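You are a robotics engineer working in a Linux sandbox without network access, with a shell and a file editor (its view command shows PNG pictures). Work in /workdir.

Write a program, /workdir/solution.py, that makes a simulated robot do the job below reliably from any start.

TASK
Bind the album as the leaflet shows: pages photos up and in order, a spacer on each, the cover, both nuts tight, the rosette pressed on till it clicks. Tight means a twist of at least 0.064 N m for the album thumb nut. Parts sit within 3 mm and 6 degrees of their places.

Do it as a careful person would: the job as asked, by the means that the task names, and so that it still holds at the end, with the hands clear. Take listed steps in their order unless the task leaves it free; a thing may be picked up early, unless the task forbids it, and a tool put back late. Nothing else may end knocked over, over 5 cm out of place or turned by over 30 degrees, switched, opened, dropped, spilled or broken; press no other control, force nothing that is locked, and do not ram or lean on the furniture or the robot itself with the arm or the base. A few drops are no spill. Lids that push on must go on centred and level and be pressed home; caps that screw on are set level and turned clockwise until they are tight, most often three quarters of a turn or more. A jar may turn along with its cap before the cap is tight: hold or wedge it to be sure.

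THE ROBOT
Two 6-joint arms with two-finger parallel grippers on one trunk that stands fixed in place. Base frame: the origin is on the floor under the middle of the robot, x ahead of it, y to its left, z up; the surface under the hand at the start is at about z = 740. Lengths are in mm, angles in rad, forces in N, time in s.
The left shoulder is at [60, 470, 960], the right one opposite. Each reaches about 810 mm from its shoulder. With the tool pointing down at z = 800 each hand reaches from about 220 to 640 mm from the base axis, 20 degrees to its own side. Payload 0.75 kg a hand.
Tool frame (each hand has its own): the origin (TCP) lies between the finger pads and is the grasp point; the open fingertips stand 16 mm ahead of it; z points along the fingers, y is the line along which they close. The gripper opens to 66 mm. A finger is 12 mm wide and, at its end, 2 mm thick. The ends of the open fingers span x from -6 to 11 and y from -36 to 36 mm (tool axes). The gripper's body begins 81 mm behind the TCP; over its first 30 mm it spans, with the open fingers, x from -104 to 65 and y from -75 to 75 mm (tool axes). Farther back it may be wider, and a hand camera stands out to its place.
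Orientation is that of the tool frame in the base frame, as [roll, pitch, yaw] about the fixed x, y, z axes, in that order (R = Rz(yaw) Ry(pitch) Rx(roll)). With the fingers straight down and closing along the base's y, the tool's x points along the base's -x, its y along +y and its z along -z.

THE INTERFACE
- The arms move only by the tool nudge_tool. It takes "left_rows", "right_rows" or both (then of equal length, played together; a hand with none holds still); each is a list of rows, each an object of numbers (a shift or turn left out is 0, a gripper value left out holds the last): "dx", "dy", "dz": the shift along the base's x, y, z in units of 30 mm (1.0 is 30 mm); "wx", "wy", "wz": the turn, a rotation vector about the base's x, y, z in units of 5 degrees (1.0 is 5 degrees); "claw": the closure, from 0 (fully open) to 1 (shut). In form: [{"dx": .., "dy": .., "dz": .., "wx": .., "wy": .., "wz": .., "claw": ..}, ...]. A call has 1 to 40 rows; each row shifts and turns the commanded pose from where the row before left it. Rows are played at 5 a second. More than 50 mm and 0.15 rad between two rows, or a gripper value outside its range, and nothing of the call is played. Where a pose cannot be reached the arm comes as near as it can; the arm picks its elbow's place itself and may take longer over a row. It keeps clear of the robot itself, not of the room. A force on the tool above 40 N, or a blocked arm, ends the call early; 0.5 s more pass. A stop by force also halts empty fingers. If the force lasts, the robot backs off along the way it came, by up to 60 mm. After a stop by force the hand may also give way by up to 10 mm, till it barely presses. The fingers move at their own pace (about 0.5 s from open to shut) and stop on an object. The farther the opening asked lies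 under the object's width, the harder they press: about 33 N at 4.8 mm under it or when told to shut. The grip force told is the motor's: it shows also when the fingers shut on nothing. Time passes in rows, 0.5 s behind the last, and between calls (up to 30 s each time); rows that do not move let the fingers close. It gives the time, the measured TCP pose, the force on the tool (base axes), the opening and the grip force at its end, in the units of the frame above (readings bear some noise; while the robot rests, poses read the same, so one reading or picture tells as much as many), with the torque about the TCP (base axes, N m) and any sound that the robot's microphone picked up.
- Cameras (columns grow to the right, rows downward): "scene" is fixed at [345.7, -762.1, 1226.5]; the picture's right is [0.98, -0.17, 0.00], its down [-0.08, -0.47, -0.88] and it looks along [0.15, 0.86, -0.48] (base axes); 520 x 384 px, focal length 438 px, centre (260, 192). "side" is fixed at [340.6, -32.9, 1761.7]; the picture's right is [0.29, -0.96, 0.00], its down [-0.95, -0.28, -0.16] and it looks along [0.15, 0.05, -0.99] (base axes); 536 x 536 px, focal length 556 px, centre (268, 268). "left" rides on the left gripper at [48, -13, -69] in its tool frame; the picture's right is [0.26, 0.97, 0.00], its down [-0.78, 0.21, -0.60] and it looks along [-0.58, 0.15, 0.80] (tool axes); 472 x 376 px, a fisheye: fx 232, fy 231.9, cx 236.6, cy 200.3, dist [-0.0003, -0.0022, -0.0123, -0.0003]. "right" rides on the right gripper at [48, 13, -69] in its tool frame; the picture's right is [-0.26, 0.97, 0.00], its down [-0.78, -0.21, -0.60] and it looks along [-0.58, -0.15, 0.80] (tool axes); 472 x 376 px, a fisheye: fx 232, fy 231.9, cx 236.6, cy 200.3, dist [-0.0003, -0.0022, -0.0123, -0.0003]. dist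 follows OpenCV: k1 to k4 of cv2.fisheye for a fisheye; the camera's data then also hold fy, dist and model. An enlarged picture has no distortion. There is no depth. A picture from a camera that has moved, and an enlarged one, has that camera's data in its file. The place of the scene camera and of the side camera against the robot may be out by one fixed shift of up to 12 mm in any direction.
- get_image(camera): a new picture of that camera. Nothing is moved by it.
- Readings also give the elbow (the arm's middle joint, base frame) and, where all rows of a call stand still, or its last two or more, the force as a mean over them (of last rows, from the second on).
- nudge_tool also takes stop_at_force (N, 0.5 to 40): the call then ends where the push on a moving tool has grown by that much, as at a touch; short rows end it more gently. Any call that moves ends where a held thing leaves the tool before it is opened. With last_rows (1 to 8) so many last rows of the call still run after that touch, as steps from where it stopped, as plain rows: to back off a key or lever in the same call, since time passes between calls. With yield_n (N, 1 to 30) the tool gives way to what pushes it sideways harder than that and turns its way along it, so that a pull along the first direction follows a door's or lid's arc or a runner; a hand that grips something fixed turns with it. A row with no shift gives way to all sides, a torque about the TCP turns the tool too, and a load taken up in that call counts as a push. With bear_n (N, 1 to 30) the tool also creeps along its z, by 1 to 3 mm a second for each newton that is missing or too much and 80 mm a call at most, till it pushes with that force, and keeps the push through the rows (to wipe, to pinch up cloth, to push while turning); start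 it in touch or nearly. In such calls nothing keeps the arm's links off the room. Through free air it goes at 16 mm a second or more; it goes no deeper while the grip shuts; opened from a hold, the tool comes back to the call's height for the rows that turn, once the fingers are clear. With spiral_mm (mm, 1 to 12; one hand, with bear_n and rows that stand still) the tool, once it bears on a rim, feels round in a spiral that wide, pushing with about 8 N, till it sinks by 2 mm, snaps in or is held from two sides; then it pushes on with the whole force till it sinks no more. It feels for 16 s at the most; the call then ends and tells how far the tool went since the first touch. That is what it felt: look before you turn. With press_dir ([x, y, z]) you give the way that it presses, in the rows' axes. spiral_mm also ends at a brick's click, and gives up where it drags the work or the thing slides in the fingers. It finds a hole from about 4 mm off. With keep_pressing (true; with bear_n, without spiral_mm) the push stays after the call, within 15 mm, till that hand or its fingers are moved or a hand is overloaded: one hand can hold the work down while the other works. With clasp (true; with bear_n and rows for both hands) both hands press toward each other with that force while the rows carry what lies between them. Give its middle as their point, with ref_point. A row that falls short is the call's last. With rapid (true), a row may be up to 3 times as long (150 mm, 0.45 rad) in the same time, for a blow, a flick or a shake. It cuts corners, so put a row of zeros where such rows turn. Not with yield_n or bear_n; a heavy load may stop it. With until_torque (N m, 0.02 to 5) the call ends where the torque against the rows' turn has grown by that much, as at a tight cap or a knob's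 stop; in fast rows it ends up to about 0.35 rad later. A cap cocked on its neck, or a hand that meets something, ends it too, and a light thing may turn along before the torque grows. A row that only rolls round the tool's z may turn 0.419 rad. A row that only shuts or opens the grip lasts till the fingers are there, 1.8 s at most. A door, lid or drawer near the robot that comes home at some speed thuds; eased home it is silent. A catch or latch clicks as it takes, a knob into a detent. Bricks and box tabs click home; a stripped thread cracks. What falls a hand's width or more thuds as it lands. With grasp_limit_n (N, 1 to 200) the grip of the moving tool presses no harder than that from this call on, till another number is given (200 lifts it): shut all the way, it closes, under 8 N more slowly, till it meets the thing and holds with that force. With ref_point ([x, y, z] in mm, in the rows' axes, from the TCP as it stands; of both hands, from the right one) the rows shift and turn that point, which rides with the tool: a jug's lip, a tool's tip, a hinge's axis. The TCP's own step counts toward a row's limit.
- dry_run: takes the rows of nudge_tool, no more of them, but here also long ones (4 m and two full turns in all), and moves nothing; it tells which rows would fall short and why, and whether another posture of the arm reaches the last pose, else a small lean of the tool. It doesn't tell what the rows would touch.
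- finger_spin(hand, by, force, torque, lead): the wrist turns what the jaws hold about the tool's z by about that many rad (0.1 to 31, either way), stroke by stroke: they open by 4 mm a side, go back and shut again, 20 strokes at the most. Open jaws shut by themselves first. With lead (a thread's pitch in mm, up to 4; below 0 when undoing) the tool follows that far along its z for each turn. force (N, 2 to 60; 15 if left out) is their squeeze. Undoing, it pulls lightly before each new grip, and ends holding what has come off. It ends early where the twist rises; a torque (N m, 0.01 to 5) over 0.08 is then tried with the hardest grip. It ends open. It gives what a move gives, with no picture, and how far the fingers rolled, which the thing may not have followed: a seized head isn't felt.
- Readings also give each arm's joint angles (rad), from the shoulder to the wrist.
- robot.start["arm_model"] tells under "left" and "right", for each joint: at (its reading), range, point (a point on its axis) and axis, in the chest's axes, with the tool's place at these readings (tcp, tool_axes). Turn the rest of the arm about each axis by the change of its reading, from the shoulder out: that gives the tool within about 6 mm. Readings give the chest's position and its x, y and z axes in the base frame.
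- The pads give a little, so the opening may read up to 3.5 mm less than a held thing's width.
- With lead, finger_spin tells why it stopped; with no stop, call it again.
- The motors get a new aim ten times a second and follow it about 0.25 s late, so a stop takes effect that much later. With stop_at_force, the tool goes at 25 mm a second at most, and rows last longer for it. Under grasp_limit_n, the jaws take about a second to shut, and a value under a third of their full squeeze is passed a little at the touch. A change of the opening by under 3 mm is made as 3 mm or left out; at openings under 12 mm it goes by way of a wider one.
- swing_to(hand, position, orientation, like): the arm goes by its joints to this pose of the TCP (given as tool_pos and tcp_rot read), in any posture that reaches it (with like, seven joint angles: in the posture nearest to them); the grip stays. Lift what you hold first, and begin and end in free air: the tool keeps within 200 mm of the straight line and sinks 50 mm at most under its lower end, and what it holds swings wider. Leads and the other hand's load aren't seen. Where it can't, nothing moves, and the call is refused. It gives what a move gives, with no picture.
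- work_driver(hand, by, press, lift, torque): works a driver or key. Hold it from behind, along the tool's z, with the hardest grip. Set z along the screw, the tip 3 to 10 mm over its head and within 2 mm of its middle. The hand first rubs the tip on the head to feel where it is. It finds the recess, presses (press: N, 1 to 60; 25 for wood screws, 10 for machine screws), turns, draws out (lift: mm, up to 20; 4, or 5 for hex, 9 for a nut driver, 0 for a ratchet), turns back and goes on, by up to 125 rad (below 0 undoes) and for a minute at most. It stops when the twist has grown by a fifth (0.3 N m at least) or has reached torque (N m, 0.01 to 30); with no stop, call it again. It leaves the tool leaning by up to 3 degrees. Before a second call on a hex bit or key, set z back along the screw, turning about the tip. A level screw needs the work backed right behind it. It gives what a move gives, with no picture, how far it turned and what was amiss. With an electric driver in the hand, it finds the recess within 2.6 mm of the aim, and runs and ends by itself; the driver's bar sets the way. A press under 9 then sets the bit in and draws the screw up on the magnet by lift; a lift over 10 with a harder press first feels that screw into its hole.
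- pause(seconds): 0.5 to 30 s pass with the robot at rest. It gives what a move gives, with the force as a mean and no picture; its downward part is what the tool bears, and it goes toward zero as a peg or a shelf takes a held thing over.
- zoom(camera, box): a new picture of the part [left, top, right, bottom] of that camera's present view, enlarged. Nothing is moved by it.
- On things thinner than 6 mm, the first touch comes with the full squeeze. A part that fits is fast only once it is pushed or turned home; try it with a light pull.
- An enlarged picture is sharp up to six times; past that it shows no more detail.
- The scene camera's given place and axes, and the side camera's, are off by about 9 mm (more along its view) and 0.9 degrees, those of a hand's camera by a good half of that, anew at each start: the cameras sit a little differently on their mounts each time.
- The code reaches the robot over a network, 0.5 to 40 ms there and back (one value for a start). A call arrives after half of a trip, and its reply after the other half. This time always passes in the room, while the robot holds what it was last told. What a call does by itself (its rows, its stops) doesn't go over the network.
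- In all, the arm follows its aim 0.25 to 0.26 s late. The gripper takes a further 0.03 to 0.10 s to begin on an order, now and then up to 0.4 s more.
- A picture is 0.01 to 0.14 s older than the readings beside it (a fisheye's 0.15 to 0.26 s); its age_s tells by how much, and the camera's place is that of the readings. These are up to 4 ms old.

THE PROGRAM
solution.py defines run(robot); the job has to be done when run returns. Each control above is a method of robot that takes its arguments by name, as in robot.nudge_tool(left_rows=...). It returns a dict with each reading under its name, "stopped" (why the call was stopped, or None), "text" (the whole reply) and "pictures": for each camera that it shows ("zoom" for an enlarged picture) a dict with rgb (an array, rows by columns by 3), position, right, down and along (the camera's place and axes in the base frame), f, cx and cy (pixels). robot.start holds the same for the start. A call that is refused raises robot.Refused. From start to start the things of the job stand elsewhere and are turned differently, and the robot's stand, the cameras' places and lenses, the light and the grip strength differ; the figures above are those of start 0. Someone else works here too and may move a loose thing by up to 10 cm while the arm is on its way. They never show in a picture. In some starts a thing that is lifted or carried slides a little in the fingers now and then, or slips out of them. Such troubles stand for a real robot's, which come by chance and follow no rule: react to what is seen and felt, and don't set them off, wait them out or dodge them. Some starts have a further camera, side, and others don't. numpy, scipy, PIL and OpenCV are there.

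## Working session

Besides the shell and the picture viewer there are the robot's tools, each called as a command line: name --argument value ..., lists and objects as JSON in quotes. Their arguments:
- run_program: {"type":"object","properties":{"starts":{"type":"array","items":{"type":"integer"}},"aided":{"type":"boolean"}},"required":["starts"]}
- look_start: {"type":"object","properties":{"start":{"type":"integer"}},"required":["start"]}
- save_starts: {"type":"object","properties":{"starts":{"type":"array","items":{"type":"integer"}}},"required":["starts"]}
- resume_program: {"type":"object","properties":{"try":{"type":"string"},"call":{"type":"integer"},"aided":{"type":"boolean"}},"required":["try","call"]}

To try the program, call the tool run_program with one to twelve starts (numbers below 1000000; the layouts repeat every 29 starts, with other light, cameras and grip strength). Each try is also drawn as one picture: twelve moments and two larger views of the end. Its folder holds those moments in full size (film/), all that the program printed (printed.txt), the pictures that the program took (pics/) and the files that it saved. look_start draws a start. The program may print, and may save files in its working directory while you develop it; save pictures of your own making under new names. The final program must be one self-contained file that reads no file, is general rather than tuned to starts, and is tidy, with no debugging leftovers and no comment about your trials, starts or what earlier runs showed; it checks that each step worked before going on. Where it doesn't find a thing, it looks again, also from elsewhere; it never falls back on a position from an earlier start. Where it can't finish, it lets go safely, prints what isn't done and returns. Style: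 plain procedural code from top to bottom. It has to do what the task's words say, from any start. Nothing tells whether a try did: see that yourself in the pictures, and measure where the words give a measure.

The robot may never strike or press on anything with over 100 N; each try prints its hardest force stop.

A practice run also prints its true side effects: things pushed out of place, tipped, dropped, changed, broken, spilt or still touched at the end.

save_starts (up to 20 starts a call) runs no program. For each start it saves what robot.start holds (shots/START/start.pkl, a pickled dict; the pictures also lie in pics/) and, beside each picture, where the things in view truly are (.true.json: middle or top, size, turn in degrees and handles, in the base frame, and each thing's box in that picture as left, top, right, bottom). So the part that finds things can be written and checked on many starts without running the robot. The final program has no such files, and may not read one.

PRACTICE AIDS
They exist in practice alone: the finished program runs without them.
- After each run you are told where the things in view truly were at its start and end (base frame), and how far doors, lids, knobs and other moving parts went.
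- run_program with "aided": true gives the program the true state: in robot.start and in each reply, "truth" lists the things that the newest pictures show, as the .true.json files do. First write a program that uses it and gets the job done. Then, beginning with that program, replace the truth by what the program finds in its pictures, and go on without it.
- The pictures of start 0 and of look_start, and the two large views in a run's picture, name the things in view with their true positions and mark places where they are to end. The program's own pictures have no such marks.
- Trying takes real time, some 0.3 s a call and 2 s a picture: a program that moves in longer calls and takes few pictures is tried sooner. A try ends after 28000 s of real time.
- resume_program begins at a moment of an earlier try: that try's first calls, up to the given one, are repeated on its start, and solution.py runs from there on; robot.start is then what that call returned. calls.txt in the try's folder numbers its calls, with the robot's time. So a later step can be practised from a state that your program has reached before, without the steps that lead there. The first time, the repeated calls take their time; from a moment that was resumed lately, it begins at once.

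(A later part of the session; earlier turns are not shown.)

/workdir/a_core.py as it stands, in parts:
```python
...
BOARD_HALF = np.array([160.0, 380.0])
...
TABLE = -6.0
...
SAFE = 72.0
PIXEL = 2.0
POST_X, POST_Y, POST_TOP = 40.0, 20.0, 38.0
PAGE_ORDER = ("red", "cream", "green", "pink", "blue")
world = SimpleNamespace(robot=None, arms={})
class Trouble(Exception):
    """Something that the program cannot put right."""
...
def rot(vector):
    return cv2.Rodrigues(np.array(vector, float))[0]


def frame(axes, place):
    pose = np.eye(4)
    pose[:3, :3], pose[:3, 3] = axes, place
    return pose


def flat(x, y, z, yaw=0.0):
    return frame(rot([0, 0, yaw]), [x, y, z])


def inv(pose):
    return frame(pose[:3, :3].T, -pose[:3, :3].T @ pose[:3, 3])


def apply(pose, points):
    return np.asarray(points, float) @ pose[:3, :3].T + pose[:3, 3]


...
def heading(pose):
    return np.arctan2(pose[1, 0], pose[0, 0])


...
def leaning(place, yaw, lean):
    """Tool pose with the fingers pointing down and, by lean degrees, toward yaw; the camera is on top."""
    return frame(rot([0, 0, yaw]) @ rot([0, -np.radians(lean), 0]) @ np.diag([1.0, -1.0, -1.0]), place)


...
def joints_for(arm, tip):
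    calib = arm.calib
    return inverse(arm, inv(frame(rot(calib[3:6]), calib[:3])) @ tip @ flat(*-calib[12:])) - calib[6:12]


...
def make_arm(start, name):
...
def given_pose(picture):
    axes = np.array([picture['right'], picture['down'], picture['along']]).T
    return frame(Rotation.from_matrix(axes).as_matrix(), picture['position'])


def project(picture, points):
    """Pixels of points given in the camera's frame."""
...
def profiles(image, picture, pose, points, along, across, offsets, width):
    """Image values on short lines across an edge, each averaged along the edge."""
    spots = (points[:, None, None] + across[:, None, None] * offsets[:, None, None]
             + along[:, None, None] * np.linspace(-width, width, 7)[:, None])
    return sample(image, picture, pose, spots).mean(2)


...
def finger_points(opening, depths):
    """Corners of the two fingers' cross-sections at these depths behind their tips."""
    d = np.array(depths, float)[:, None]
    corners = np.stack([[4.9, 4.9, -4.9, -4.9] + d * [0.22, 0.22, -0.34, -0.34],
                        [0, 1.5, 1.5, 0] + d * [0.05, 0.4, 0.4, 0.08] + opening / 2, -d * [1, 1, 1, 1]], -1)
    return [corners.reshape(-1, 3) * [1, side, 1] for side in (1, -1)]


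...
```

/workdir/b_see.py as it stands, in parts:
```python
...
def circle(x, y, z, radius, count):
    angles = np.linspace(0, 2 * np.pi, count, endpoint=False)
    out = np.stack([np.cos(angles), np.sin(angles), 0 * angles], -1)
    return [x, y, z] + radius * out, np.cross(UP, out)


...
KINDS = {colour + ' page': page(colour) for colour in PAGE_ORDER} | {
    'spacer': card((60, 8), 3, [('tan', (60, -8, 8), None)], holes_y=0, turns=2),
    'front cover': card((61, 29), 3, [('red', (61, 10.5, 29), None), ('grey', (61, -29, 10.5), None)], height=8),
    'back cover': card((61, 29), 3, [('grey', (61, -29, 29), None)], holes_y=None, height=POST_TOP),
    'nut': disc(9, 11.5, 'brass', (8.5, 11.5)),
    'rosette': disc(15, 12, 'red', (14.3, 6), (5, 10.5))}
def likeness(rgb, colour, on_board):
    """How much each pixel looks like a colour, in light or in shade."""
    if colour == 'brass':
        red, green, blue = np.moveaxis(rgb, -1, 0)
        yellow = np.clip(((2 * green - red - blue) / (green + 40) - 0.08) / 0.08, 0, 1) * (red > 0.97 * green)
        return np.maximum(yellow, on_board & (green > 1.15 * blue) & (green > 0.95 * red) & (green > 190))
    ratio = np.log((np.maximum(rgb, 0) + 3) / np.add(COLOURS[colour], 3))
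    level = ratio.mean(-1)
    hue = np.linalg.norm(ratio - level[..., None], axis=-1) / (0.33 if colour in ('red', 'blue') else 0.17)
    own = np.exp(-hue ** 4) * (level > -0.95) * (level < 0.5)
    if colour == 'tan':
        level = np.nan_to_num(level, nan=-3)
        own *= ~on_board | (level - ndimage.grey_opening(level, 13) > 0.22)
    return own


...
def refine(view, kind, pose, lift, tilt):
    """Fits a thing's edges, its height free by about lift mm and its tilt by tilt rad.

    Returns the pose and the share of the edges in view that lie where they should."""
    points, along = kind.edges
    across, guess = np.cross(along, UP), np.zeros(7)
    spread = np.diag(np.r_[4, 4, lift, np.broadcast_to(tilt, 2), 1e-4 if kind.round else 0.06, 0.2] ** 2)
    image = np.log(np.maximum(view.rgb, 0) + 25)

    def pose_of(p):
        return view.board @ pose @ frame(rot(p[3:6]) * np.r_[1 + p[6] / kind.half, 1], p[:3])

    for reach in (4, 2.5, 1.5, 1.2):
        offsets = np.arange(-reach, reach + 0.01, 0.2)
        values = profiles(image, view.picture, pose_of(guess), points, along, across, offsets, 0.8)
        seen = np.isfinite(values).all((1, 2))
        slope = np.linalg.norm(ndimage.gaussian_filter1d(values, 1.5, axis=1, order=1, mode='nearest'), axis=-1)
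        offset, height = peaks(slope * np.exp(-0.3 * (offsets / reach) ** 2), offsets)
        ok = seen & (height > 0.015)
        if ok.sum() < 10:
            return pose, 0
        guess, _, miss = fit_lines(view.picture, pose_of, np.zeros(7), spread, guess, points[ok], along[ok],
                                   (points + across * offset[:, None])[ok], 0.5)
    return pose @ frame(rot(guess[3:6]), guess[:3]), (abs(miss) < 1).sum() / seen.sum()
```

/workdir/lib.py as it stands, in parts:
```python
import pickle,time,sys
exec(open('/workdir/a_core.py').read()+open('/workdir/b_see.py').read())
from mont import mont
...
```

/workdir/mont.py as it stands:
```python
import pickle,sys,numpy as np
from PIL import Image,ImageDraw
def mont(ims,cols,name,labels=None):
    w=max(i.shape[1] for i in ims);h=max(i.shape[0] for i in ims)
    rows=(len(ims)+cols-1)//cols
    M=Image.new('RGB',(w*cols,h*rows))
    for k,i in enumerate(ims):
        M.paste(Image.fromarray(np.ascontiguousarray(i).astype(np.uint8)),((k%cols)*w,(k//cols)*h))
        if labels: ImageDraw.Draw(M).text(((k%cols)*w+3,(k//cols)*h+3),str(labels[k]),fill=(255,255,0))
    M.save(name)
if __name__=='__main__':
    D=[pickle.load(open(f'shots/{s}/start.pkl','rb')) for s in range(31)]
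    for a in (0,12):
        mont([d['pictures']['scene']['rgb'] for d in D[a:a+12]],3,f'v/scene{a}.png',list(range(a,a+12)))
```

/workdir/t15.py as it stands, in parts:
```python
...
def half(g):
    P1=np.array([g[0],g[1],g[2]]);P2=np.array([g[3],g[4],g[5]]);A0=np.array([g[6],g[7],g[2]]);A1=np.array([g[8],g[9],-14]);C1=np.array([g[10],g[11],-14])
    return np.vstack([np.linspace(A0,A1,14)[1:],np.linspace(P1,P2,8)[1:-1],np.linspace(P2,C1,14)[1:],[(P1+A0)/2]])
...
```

View /workdir/v/a.png

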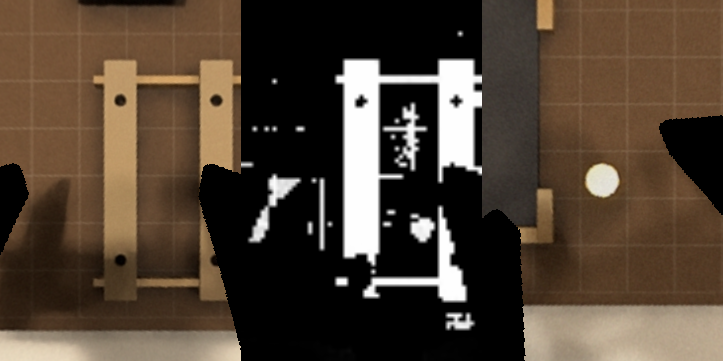

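```bash
cd /workdir && python3 - <<'E'
s=open('b_see.py').read()
s=s.replace("on_board & (green > 1.15 * blue) & (green > 0.95 * red) & (green > 190))","on_board & (green > 0.95 * red) & (green > 190))")
s=s.replace("(level > -0.95) * (level < 0.5)","(level > (-0.95 if colour == 'cream' else -1.4)) * (level < 0.5)")
s=s.replace('''    for reach in (4, 2.5, 1.5, 1.2):
        offsets = np.arange(-reach, reach + 0.01, 0.2)
''','''    if not kind.round:
        ends, offsets = abs(across[:, 0]) > 0.7, np.arange(-16, 16.1, 0.5)
        values = profiles(image, view.picture, pose_of(guess), points[ends], along[ends],
                          np.tile([1.0, 0, 0], (ends.sum(), 1)), offsets, 0.8)
        slope = np.nan_to_num(np.linalg.norm(np.gradient(values, axis=1), axis=-1))
        fit = ndimage.gaussian_filter1d(np.minimum(slope, 0.15).sum(0), 1.5) * np.exp(-(offsets / 30) ** 2)
        pose = pose @ flat(offsets[fit.argmax()], 0, 0)
    for reach in (4, 2.5, 1.5, 1.2):
        offsets = np.arange(-reach, reach + 0.01, 0.2)
''')
open('b_see.py','w').write(s)
E
cat > c_plan.py <<'E'


# ---------------------------------------------------------------- planning

def base_pose(arm):
    """Pose of the robot's base in the board's frame."""
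    return frame(rot(arm.calib[3:6]), arm.calib[:3])


def floor_under(pose):
    return 0.0 if (abs(pose[:2, 3]) < BOARD_HALF).all() else TABLE


def obstacles(but):
    """Boxes (pose, half sizes, top) round all that stands up from the board, but for one thing."""
    boxes = [(thing.pose, thing.kind.half, thing.pose[2, 3] + thing.kind.height)
             for thing in world.things if thing is not but and thing.pose is not None and not thing.bound]
    boxes += world.rails + [(world.jig, (69, 38), 8), (np.eye(4), BOARD_HALF, -2)]
    boxes += [(world.album, (61, 29), world.stack + 5)]
    boxes += [(world.album @ flat(side * POST_X, POST_Y, 0), (9, 9), POST_TOP + 8) for side in (1, -1)]
    return np.array([inv(box[0]) for box in boxes]), np.array([box[1] for box in boxes]), np.array([b[2] for b in boxes])


def intrusion(points, boxes, margin):
    """How deep points reach into the boxes, widened by a margin."""
    poses, halves, tops = boxes
    local = np.einsum('bij,pj->bpi', poses[:, :2, :3], points) + poses[:, None, :2, 3]
    depth = np.minimum((halves[:, None] + margin - abs(local)).min(2), 3 * (tops[:, None] + 1 - points[:, 2]))
    return max(depth.max(), 0)


def crowding(arm, tip, opening, boxes):
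    """How deep the hand would reach into things. What lies off the board's sides counts as a wall."""
    body = [[x, y, -95] for x in (-104, -60, 0, 65) for y in (-22, 22)] + [[-20, y, -95] for y in (-75, 75)]
    points = apply(tip, np.concatenate(finger_points(opening, [0, 5, 10, 18, 30, 45, 60, 80]) + [body]))
    free = np.maximum(BOARD_HALF + 5, abs(tip[:2, 3]) + 26)
    beyond = np.max([points[:, 0] - free[0], abs(points[:, 1]) - free[1], base_pose(arm)[0, 3] + 190 - points[:, 0]], 0)
    return max(intrusion(points, boxes, 5), np.minimum(beyond, 85 - points[:, 2]).max())


def strain(arm, tip):
    """How awkward a pose is for an arm; infinite where the arm cannot take it."""
    q = joints_for(arm, tip)
    room = np.minimum(q - arm.limits[:, 0], arm.limits[:, 1] - q)
    if room[1] < 0 or room[2] < 0.2 or room[[3, 5]].min() < 0.1 or q[4] < 0.1:
        return np.inf
    return (max(0.2 - room[1], 0) / 0.08) ** 2 + (max(0.35 - q[4], 0) / 0.12) ** 2 + (q[5] > 0)


def opening_for(kind):
    return min(2 * kind.half[1] + 14, 66)


def grasp_pose(kind, pose, hold):
    """Where the fingertips go to take a thing that lies at a pose, with a hold of (lean, offset, turn)."""
    lean, offset, turn = hold
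    floor, dip = floor_under(pose @ flat(offset, 0, 0)), 4.9 * np.sin(np.radians(lean))
    lowest = 1.5 if kind.round else max(-3, floor - 0.8 - pose[2, 3])
    return pose @ leaning([offset, 0, lowest + dip], turn, lean)


def holds(kind):
    """The ways to hold a kind of thing, each with what speaks against it."""
    return {(lean, offset, turn): ((lean - 31) / 14) ** 2 + (max(lean - 37, 0) / 4) ** 2 + (offset / 22) ** 2
            for lean in (0, 10, 18, 25, 31, 36, 39, 42, 44) for offset in ((0,) if kind.round else (0, -12, -24, -34))
            for turn in ((0, np.pi) if kind.turns == 1 else (0,))}


def best_turn(arm, kind, pose, hold, boxes):
    """Of the poses in which a thing looks the same, the easiest for a hold: (cost, pose)."""
    options = []
    for yaw in np.arange(kind.turns) * 2 * np.pi / kind.turns:
        turned = pose @ flat(0, 0, 0, yaw)
        tip = grasp_pose(kind, turned, hold)
        cost = strain(arm, tip)
        if cost < np.inf and boxes:
            cost += crowding(arm, tip, opening_for(kind), boxes) ** 2 / 3
        options.append((cost + 0.2 * abs(heading(tip)), turned))
    return min(options, key=lambda option: option[0])


def free_spots(kind, boxes):
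    """Bare places between the arms where a thing can be put down flat."""
    base = base_pose(world.arms['left'])
    cover = np.mgrid[-1:1:21j, -1:1:9j, 0:1].reshape(3, -1).T * np.r_[kind.half, 0]
    edge, spots = -BOARD_HALF[0], []
    for x in (edge + 30, edge + 50, edge + 75, edge + 110, edge - kind.half[0] - 8, edge - kind.half[0] - 30):
        for y in base[1, 3] + np.arange(-120, 121, 12):
            spot = flat(x, y, 0 if x > edge else TABLE)
            if not intrusion(apply(spot, cover), boxes, 9):
                spots.append(spot)
    return spots


def plan(thing, cost_at_goal, set_down=False):
    """Chooses the arm and the hold for a thing, and a spot to leave it at where one arm cannot do all.

    cost_at_goal(arm, hold) tells how awkward the work at the album would be. Returns (arm, hold, pose, spot)."""
    kind, boxes, options = thing.kind, obstacles(thing), holds(thing.kind)
    takes, gives = [], []
    for arm in world.arms.values():
        for hold, cost in options.items():
            take, pose = best_turn(arm, kind, thing.pose, hold, boxes)
            takes.append((cost + take, arm, hold, pose))
            gives.append(cost_at_goal(arm, hold))
    best = min(((take[0] + give + 100 * set_down, *take[1:], None) for take, give in zip(takes, gives)),
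               key=lambda option: option[0])
    if best[0] > HANDOVER:
        firsts = sorted(takes, key=lambda take: take[0])[:4]
        seconds = sorted(((give + options[take[2]], *take[1:3]) for take, give in zip(takes, gives)),
                         key=lambda second: second[0])[:4]
        for spot in free_spots(kind, boxes):
            later = HANDOVER + (spot[2, 3] < 0) + min(cost + best_turn(arm, kind, spot, hold, boxes)[0]
                                                      for cost, arm, hold in seconds)
            for cost, arm, hold, pose in firsts:
                if cost + later < best[0]:
                    put, turned = best_turn(arm, kind, spot, hold, boxes)
                    best = min(best, (cost + later + put, arm, hold, pose, turned), key=lambda option: option[0])
    print('  plan', thing.name, round(best[0], 1), best[1].name, best[2], np.degrees(heading(best[3])).round(), None if best[4] is None else (best[4][:3, 3].round(), np.degrees(heading(best[4])).round()))
    if best[0] == np.inf:
        raise Trouble('the %s is out of reach' % thing.name)
    return best[1:]
E
sed -i 's/^PIXEL = 2.0$/PIXEL = 2.0\nHANDOVER = 6.0/' a_core.py
sed -i "s|open('/workdir/b_see.py').read())|open('/workdir/b_see.py').read()+open('/workdir/c_plan.py').read())|" lib.py
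cat > tplan.py <<'E'
from lib import *
import json,glob
def setup(s):
    T={}
    for f in glob.glob(f'shots/{s}/pics/*.true.json'):
        for t in json.load(open(f))['things']: T[(t['name'],tuple(t['centre']))]=t
    st=pickle.load(open(f'shots/{s}/start.pkl','rb'))
    B=np.array([k[1] for k in T if 'back' in k[0]][0][:2])+[55,0]
    for n in('left','right'):
        a=world.arms[n]=make_arm(st,n);a.calib[:2]=-B
    world.things=[];world.rails=[];world.album=world.jig=flat(-55,0,0);world.stack=3
    def add(n,x,y,z): 
        t=SimpleNamespace(name=n,kind=KINDS[n],pose=flat(x,y,z),bound=False);world.things.append(t)
        if n=='spacer': world.rails+=[(t.pose@flat(e*52,0,0),(2,24),7) for e in(1,-1)]
        elif z==7: world.rails+=[(t.pose@flat(e*30,0,0),(2,20),7) for e in(1,-1)]
    for i,(c,p) in enumerate(zip(PAGE_ORDER,((75,245),(-80,155),(-80,335),(75,155),(-80,245)))): add(c+' page',*p,7);add('spacer',-80,-150-48*i,7)
    add('front cover',75,-155,7)
    for w in('nut','rosette'):
        for n,c in T:
            if w in n: add(w,c[0]-B[0],c[1]-B[1],c[2]-752)
    return B
if __name__=='__main__':
  for s in map(int,sys.argv[1:]):
    print('START',s,setup(s));t0=time.time()
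    for t in world.things[:11]:
        goal=world.album@flat(0,20 if t.name=='spacer' else 0,world.stack+4)
        cost=lambda arm,hold: best_turn(arm,t.kind,goal,hold,None)[0]
        if t.name!='spacer' or world.stack in(5,25):
            arm,hold,pose,spot=plan(t,cost)
            if spot is not None: t.pose=spot;plan(t,cost)
        t.bound=True;world.stack+=2 if 'page' in t.name else 3
    print(time.time()-t0)
E
python3 tplan.py 1 2 13 16 12 17
```

```text
START 1 [560.  50.]
  plan red page 0.0 left (31, 0, 0) 0.0 None
  plan spacer 6.6 right (31, -12, 0) 0.0 (array([-130.,  -62.,    0.]), np.float64(0.0))
  plan spacer 0.3 left (31, -12, 0) 0.0 None
  plan cream page 0.0 left (31, 0, 0) 0.0 None
  plan green page 26.7 left (10, -12, 0) 0.0 None
  plan pink page 0.0 left (31, 0, 0) 0.0 None
  plan blue page 0.2 left (36, 0, 0) 0.0 None
  plan spacer 12.5 right (0, -12, 0) 0.0 (array([-130.,  -62.,    0.]), np.float64(0.0))
  plan spacer 0.3 left (31, -12, 0) 0.0 None
  plan front cover 6.2 right (39, -34, 0) 0.0 None
1.7052679061889648
START 2 [560.   0.]
  plan red page 0.6 left (36, -12, 0) 0.0 None
  plan spacer 2.3 right (36, -24, 0) 0.0 None
  plan cream page 0.5 left (36, -12, 0) 0.0 None
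  plan green page 32.8 left (10, 0, 0) 0.0 (array([-130.,   84.,    0.]), np.float64(0.0))
  plan green page 0.4 left (36, 0, 0) 0.0 None
  plan pink page 0.3 left (36, 0, 0) 0.0 None
  plan blue page 0.2 left (36, 0, 0) 0.0 None
  plan spacer 14.1 right (0, 0, 0) 0.0 (array([-250.,   36.,   -6.]), np.float64(0.0))
  plan spacer 1.8 left (25, 0, 0) 180.0 None
  plan front cover 0.2 right (36, 0, 0) 0.0 None
1.3885831832885742
START 13 [560. -50.]
  plan red page 6.9 left (31, -12, 0) 0.0 (array([-130.,   86.,    0.]), np.float64(0.0))
  plan red page 0.6 right (31, -12, 0) 0.0 None
  plan spacer 0.0 right (31, 0, 0) 0.0 None
  plan cream page 6.5 left (31, 0, 0) 0.0 (array([-130.,   86.,    0.]), np.float64(0.0))
  plan cream page 0.5 right (31, -12, 0) 0.0 None
  plan green page 32.8 left (10, 0, 0) 0.0 (array([-130.,   86.,    0.]), np.float64(0.0))
  plan green page 0.5 right (31, -12, 0) 0.0 None
  plan pink page 7.1 left (39, -34, 0) 0.0 None
  plan blue page 6.5 left (31, 0, 0) 0.0 (array([-130.,   86.,    0.]), np.float64(0.0))
  plan blue page 0.5 right (31, -12, 0) 0.0 None
  plan spacer 11.2 right (18, 0, 0) 0.0 None
  plan front cover 0.0 right (31, 0, 0) 0.0 None
2.224997043609619
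START 16 [610.   0.]
  plan red page 4.3 left (39, -24, 0) 0.0 None
  plan spacer 8.5 right (39, -34, 0) 0.0 None
  plan cream page 3.9 left (39, -24, 0) 0.0 None
  plan green page 35.9 left (10, 0, 0) 0.0 (array([-130.,   84.,    0.]), np.float64(0.0))
  plan green page 3.5 left (39, -24, 0) 0.0 None
  plan pink page 3.7 left (39, -24, 0) 0.0 None
  plan blue page 2.9 left (39, -24, 0) 0.0 None
  plan spacer 13.1 right (0, 0, 0) 0.0 (array([-250.,  -48.,   -6.]), np.float64(0.0))
  plan spacer 0.9 left (36, -12, 0) 0.0 None
  plan front cover 3.1 right (39, -24, 0) 0.0 None
1.5996127128601074
START 12 [560. 100.]
  plan red page 0.0 left (31, 0, 0) 0.0 None
  plan spacer 5.2 left (39, -24, 0) 0.0 None
  plan cream page 0.0 left (31, 0, 0) 0.0 None
  plan green page 32.4 left (10, -34, 3.141592653589793) 0.0 None
  plan pink page 0.0 left (31, 0, 0) 0.0 None
  plan blue page 0.5 left (36, 0, 0) 0.0 None
  plan spacer 13.8 right (0, -24, 0) 0.0 (array([-130., -100.,    0.]), np.float64(0.0))
  plan spacer 0.3 left (25, 0, 0) 0.0 None
  plan front cover 786.9 right (39, -24, 0) 0.0 (array([-251., -160.,   -6.]), np.float64(0.0))
  plan front cover 2.4 left (10, 0, 0) 0.0 None
1.4571771621704102
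START 17 [560.  50.]
  plan red page 0.0 left (31, 0, 0) 0.0 None
  plan spacer 6.0 right (31, 0, 0) 0.0 (array([-130.,  -62.,    0.]), np.float64(0.0))
  plan spacer 0.0 left (31, 0, 0) 0.0 None
  plan cream page 0.0 left (31, 0, 0) 0.0 None
  plan green page 26.7 left (10, -12, 0) 0.0 None
  plan pink page 0.0 left (31, 0, 0) 0.0 None
  plan blue page 0.2 left (36, 0, 0) 0.0 None
  plan spacer 12.3 right (0, -12, 0) 0.0 (array([-130.,  -62.,    0.]), np.float64(0.0))
  plan spacer 0.0 left (31, 0, 0) 0.0 None
  plan front cover 6.2 right (39, -34, 0) 0.0 None
1.7139739990234375
```

```bash
cd /workdir && python3 - <<'E'
s=open('c_plan.py').read()
s=s.replace("BOARD_HALF + 5, abs","BOARD_HALF + (10, 60), abs")
s=s.replace('''    for x in (edge + 30, edge + 50, edge + 75, edge + 110, edge - kind.half[0] - 8, edge - kind.half[0] - 30):
        for y in base[1, 3] + np.arange(-120, 121, 12):
            spot = flat(x, y, 0 if x > edge else TABLE)
            if not intrusion(apply(spot, cover), boxes, 9):
                spots.append(spot)
    return spots
''','''    for x in np.r_[edge + np.array([35, 65, 95, 130, 165]), edge - kind.half[0] - np.array([14, 35])]:
        for y in base[1, 3] + np.arange(-120, 121, 24 if kind.round else 10):
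            for yaw in (0,) if kind.round else (0, -0.5, 0.5):
                spot = flat(x, y, 0 if x > edge else TABLE, yaw)
                if not intrusion(apply(spot, cover), boxes, 9):
                    spots.append(spot)
    return spots
''')
open('c_plan.py','w').write(s)
E
python3 tplan.py 2 13 12 8 11 18 22 | grep -v "page [0-3]\.[0-9] left" | sed 's/np.float64//;s/array//'
```

```text
START 2 [560.   0.]
  plan spacer 2.3 right (36, -24, 0) 0.0 None
  plan spacer 1.4 right (36, -12, 0) 0.0 None
  plan front cover 0.2 right (36, 0, 0) 0.0 None
0.5620241165161133
START 13 [560. -50.]
  plan red page 6.3 left (31, 0, 0) 0.0 (([-125.,   80.,    0.]), (0.0))
  plan red page 0.3 right (31, 0, 0) 0.0 None
  plan spacer 0.0 right (31, 0, 0) 0.0 None
  plan cream page 6.3 left (31, 0, 0) 0.0 (([-125.,   80.,    0.]), (0.0))
  plan cream page 0.3 right (31, 0, 0) 0.0 None
  plan green page 6.5 left (36, 0, 0) 0.0 (([-125.,   80.,    0.]), (0.0))
  plan green page 0.3 right (31, 0, 0) 0.0 None
  plan pink page 7.1 left (39, -34, 0) 0.0 None
  plan blue page 6.3 left (31, 0, 0) 0.0 (([-125.,   80.,    0.]), (0.0))
  plan blue page 0.3 right (31, 0, 0) 0.0 None
  plan spacer 0.6 right (39, 0, 0) 0.0 None
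  plan front cover 0.0 right (31, 0, 0) 0.0 None
3.8404839038848877
START 12 [560. 100.]
  plan spacer 5.2 left (39, -24, 0) 0.0 None
  plan spacer 6.4 right (25, 0, 0) 0.0 (([-125., -100.,    0.]), (0.0))
  plan spacer 0.2 left (25, 0, 0) 0.0 None
  plan front cover 306.6 right (39, -24, 0) 0.0 (([-235., -150.,   -6.]), (0.0))
  plan front cover 0.2 left (25, 0, 0) 0.0 None
2.2513086795806885
START 8 [560. 100.]
  plan spacer 5.2 left (39, -24, 0) 0.0 None
  plan spacer 6.0 right (31, 0, 0) 0.0 (([-125., -100.,    0.]), (0.0))
  plan spacer 0.0 left (31, 0, 0) 0.0 None
  plan front cover 12.9 right (39, -34, 0) 0.0 (([-95., -80.,   0.]), (0.0))
  plan front cover 0.8 left (31, 0, 0) 0.0 None
1.9209449291229248
START 11 [560. 100.]
  plan spacer 5.4 left (36, -34, 0) 0.0 None
  plan spacer 6.0 right (31, 0, 0) 0.0 (([-125.,  -80.,    0.]), (0.0))
  plan spacer 0.0 left (31, 0, 0) 0.0 None
  plan front cover 306.4 right (39, -24, 0) 0.0 (([-235., -150.,   -6.]), (0.0))
  plan front cover 0.2 left (25, 0, 0) 0.0 None
2.22757887840271
START 18 [560.  50.]
  plan spacer 6.0 right (31, 0, 0) 0.0 (([-125.,  -60.,    0.]), (0.0))
  plan spacer 0.0 left (31, 0, 0) 0.0 None
  plan spacer 6.2 right (36, 0, 0) 0.0 (([-125.,  -60.,    0.]), (0.0))
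  plan spacer 0.0 left (31, 0, 0) 0.0 None
  plan front cover 6.2 right (39, -34, 0) 0.0 None
3.2701334953308105
START 22 [560.  50.]
  plan spacer 6.2 right (31, 0, 0) 0.0 (([-125., -100.,    0.]), (-29.0))
  plan spacer 0.1 left (31, 0, 0) -29.0 None
  plan spacer 6.4 right (36, 0, 0) 0.0 (([-125., -100.,    0.]), (-29.0))
  plan spacer 0.1 left (31, 0, 0) -29.0 None
  plan front cover 6.1 right (39, -34, 0) 0.0 None
3.1829309463500977
```

```bash
cd /workdir && python3 - <<'E'
from lib import *
ims=[]
for s in (0,12):
    st=pickle.load(open(f'shots/{s}/start.pkl','rb'));p=st['pictures']['scene']
    I=(255*(p['rgb']/255.)**.6).astype(np.uint8).copy();I=cv2.resize(I,None,fx=1.5,fy=1.5)
    C=inv(given_pose(p))
    for x,z,c in((160,740,(255,0,0)),(200,740,(0,255,0)),(160,830,(0,0,255)),(60,833,(255,255,0))):
        for y in range(-300,600,50):
            u=project(p,apply(C,[x,y,z]))*1.5;cv2.circle(I,(int(u[0]),int(u[1])),2,c,-1)
    ims.append(I[:,:520])
mont(ims,2,'v/a.png')
E
```

```text
(no output)
```

View /workdir/v/a.png

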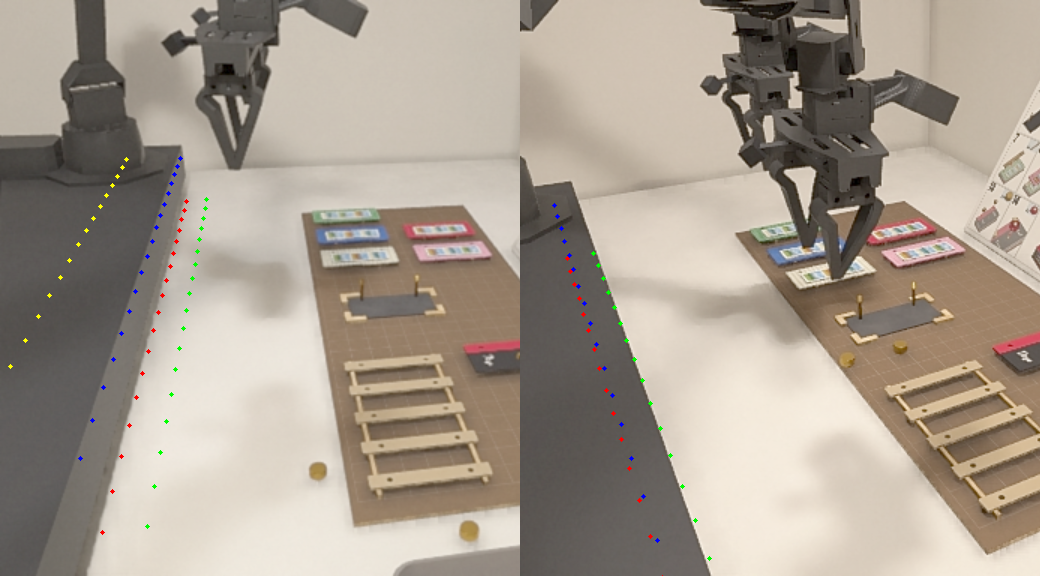

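```bash
cd /workdir && python3 - <<'E'
s=open('c_plan.py').read()
a=s.index("    for x in np.r_[edge + np.array");b=s.index("    return spots")
s=s[:a]+'''    for yaw in (0,) if kind.round else (0, -0.45, 0.45, -0.9, 0.9):
        length = abs(apply(flat(0, 0, 0, yaw), cover)[:, 0]).max()
        for x in edge + np.array([35, 65, 95, 130, -length - 12, -length - 40]):
            for y in base[1, 3] + np.arange(-120, 121, 12 if yaw == 0 and not kind.round else 24):
                spot = flat(x, y, 0 if x > edge else TABLE, yaw)
                if not intrusion(apply(spot, cover), boxes, 9):
                    spots.append(spot)
'''+s[b:]
s=s.replace("base_pose(arm)[0, 3] + 190 - points[:, 0]], 0)","base_pose(arm)[0, 3] + 200 - points[:, 0]], 0)").replace("85 - points[:, 2]","92 - points[:, 2]")
open('c_plan.py','w').write(s)
E
python3 tplan.py 12 11 7 16 25 9 | grep -v "page [0-4]\.[0-9] left" | sed 's/np.float64//;s/array//'
```

```text
START 12 [560. 100.]
  plan spacer 5.2 left (39, -24, 0) 0.0 None
  plan spacer 6.4 right (25, 0, 0) 0.0 (([-125., -100.,    0.]), (0.0))
  plan spacer 0.2 left (25, 0, 0) 0.0 None
  plan front cover 13.5 right (39, -34, 0) 0.0 (([-233., -220.,   -6.]), (-52.0))
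  plan front cover 0.2 left (31, 0, 0) -52.0 None
2.2916996479034424
START 11 [560. 100.]
  plan spacer 5.4 left (36, -34, 0) 0.0 None
  plan spacer 6.0 right (31, 0, 0) 0.0 (([-125.,  -88.,    0.]), (0.0))
  plan spacer 0.0 left (31, 0, 0) 0.0 None
  plan front cover 13.4 right (39, -34, 0) 0.0 (([-233., -220.,   -6.]), (-52.0))
  plan front cover 0.2 left (31, 0, 0) -52.0 None
2.321115493774414
START 7 [560.  50.]
  plan spacer 6.0 right (31, 0, 0) 0.0 (([-125.,  -62.,    0.]), (0.0))
  plan spacer 0.0 left (31, 0, 0) 0.0 None
  plan spacer 6.2 right (36, 0, 0) 0.0 (([-125.,  -62.,    0.]), (0.0))
  plan spacer 0.0 left (31, 0, 0) 0.0 None
  plan front cover 6.2 right (39, -34, 0) 0.0 None
3.0267930030822754
START 16 [610.   0.]
  plan spacer 8.5 right (39, -34, 0) 0.0 None
  plan spacer 6.4 right (39, -34, 0) 0.0 None
  plan front cover 3.1 right (39, -24, 0) 0.0 None
2.2843403816223145
START 25 [560.  50.]
  plan spacer 6.0 right (31, 0, 0) 0.0 (([-125.,  -62.,    0.]), (0.0))
  plan spacer 0.0 left (31, 0, 0) 0.0 None
  plan spacer 6.2 right (36, 0, 0) 0.0 (([-125.,  -62.,    0.]), (0.0))
  plan spacer 0.0 left (31, 0, 0) 0.0 None
  plan front cover 6.1 right (39, -34, 0) 0.0 None
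2.9329726696014404
START 9 [560.  50.]
  plan spacer 7.4 right (31, 0, 0) 0.0 (([-216., -170.,   -6.]), (-52.0))
  plan spacer 0.2 left (31, 0, 0) -52.0 None
  plan spacer 7.6 right (36, 0, 0) 0.0 (([-216., -170.,   -6.]), (-52.0))
  plan spacer 0.2 left (31, 0, 0) -52.0 None
  plan front cover 6.2 right (39, -34, 0) 0.0 None
3.216902017593384
```

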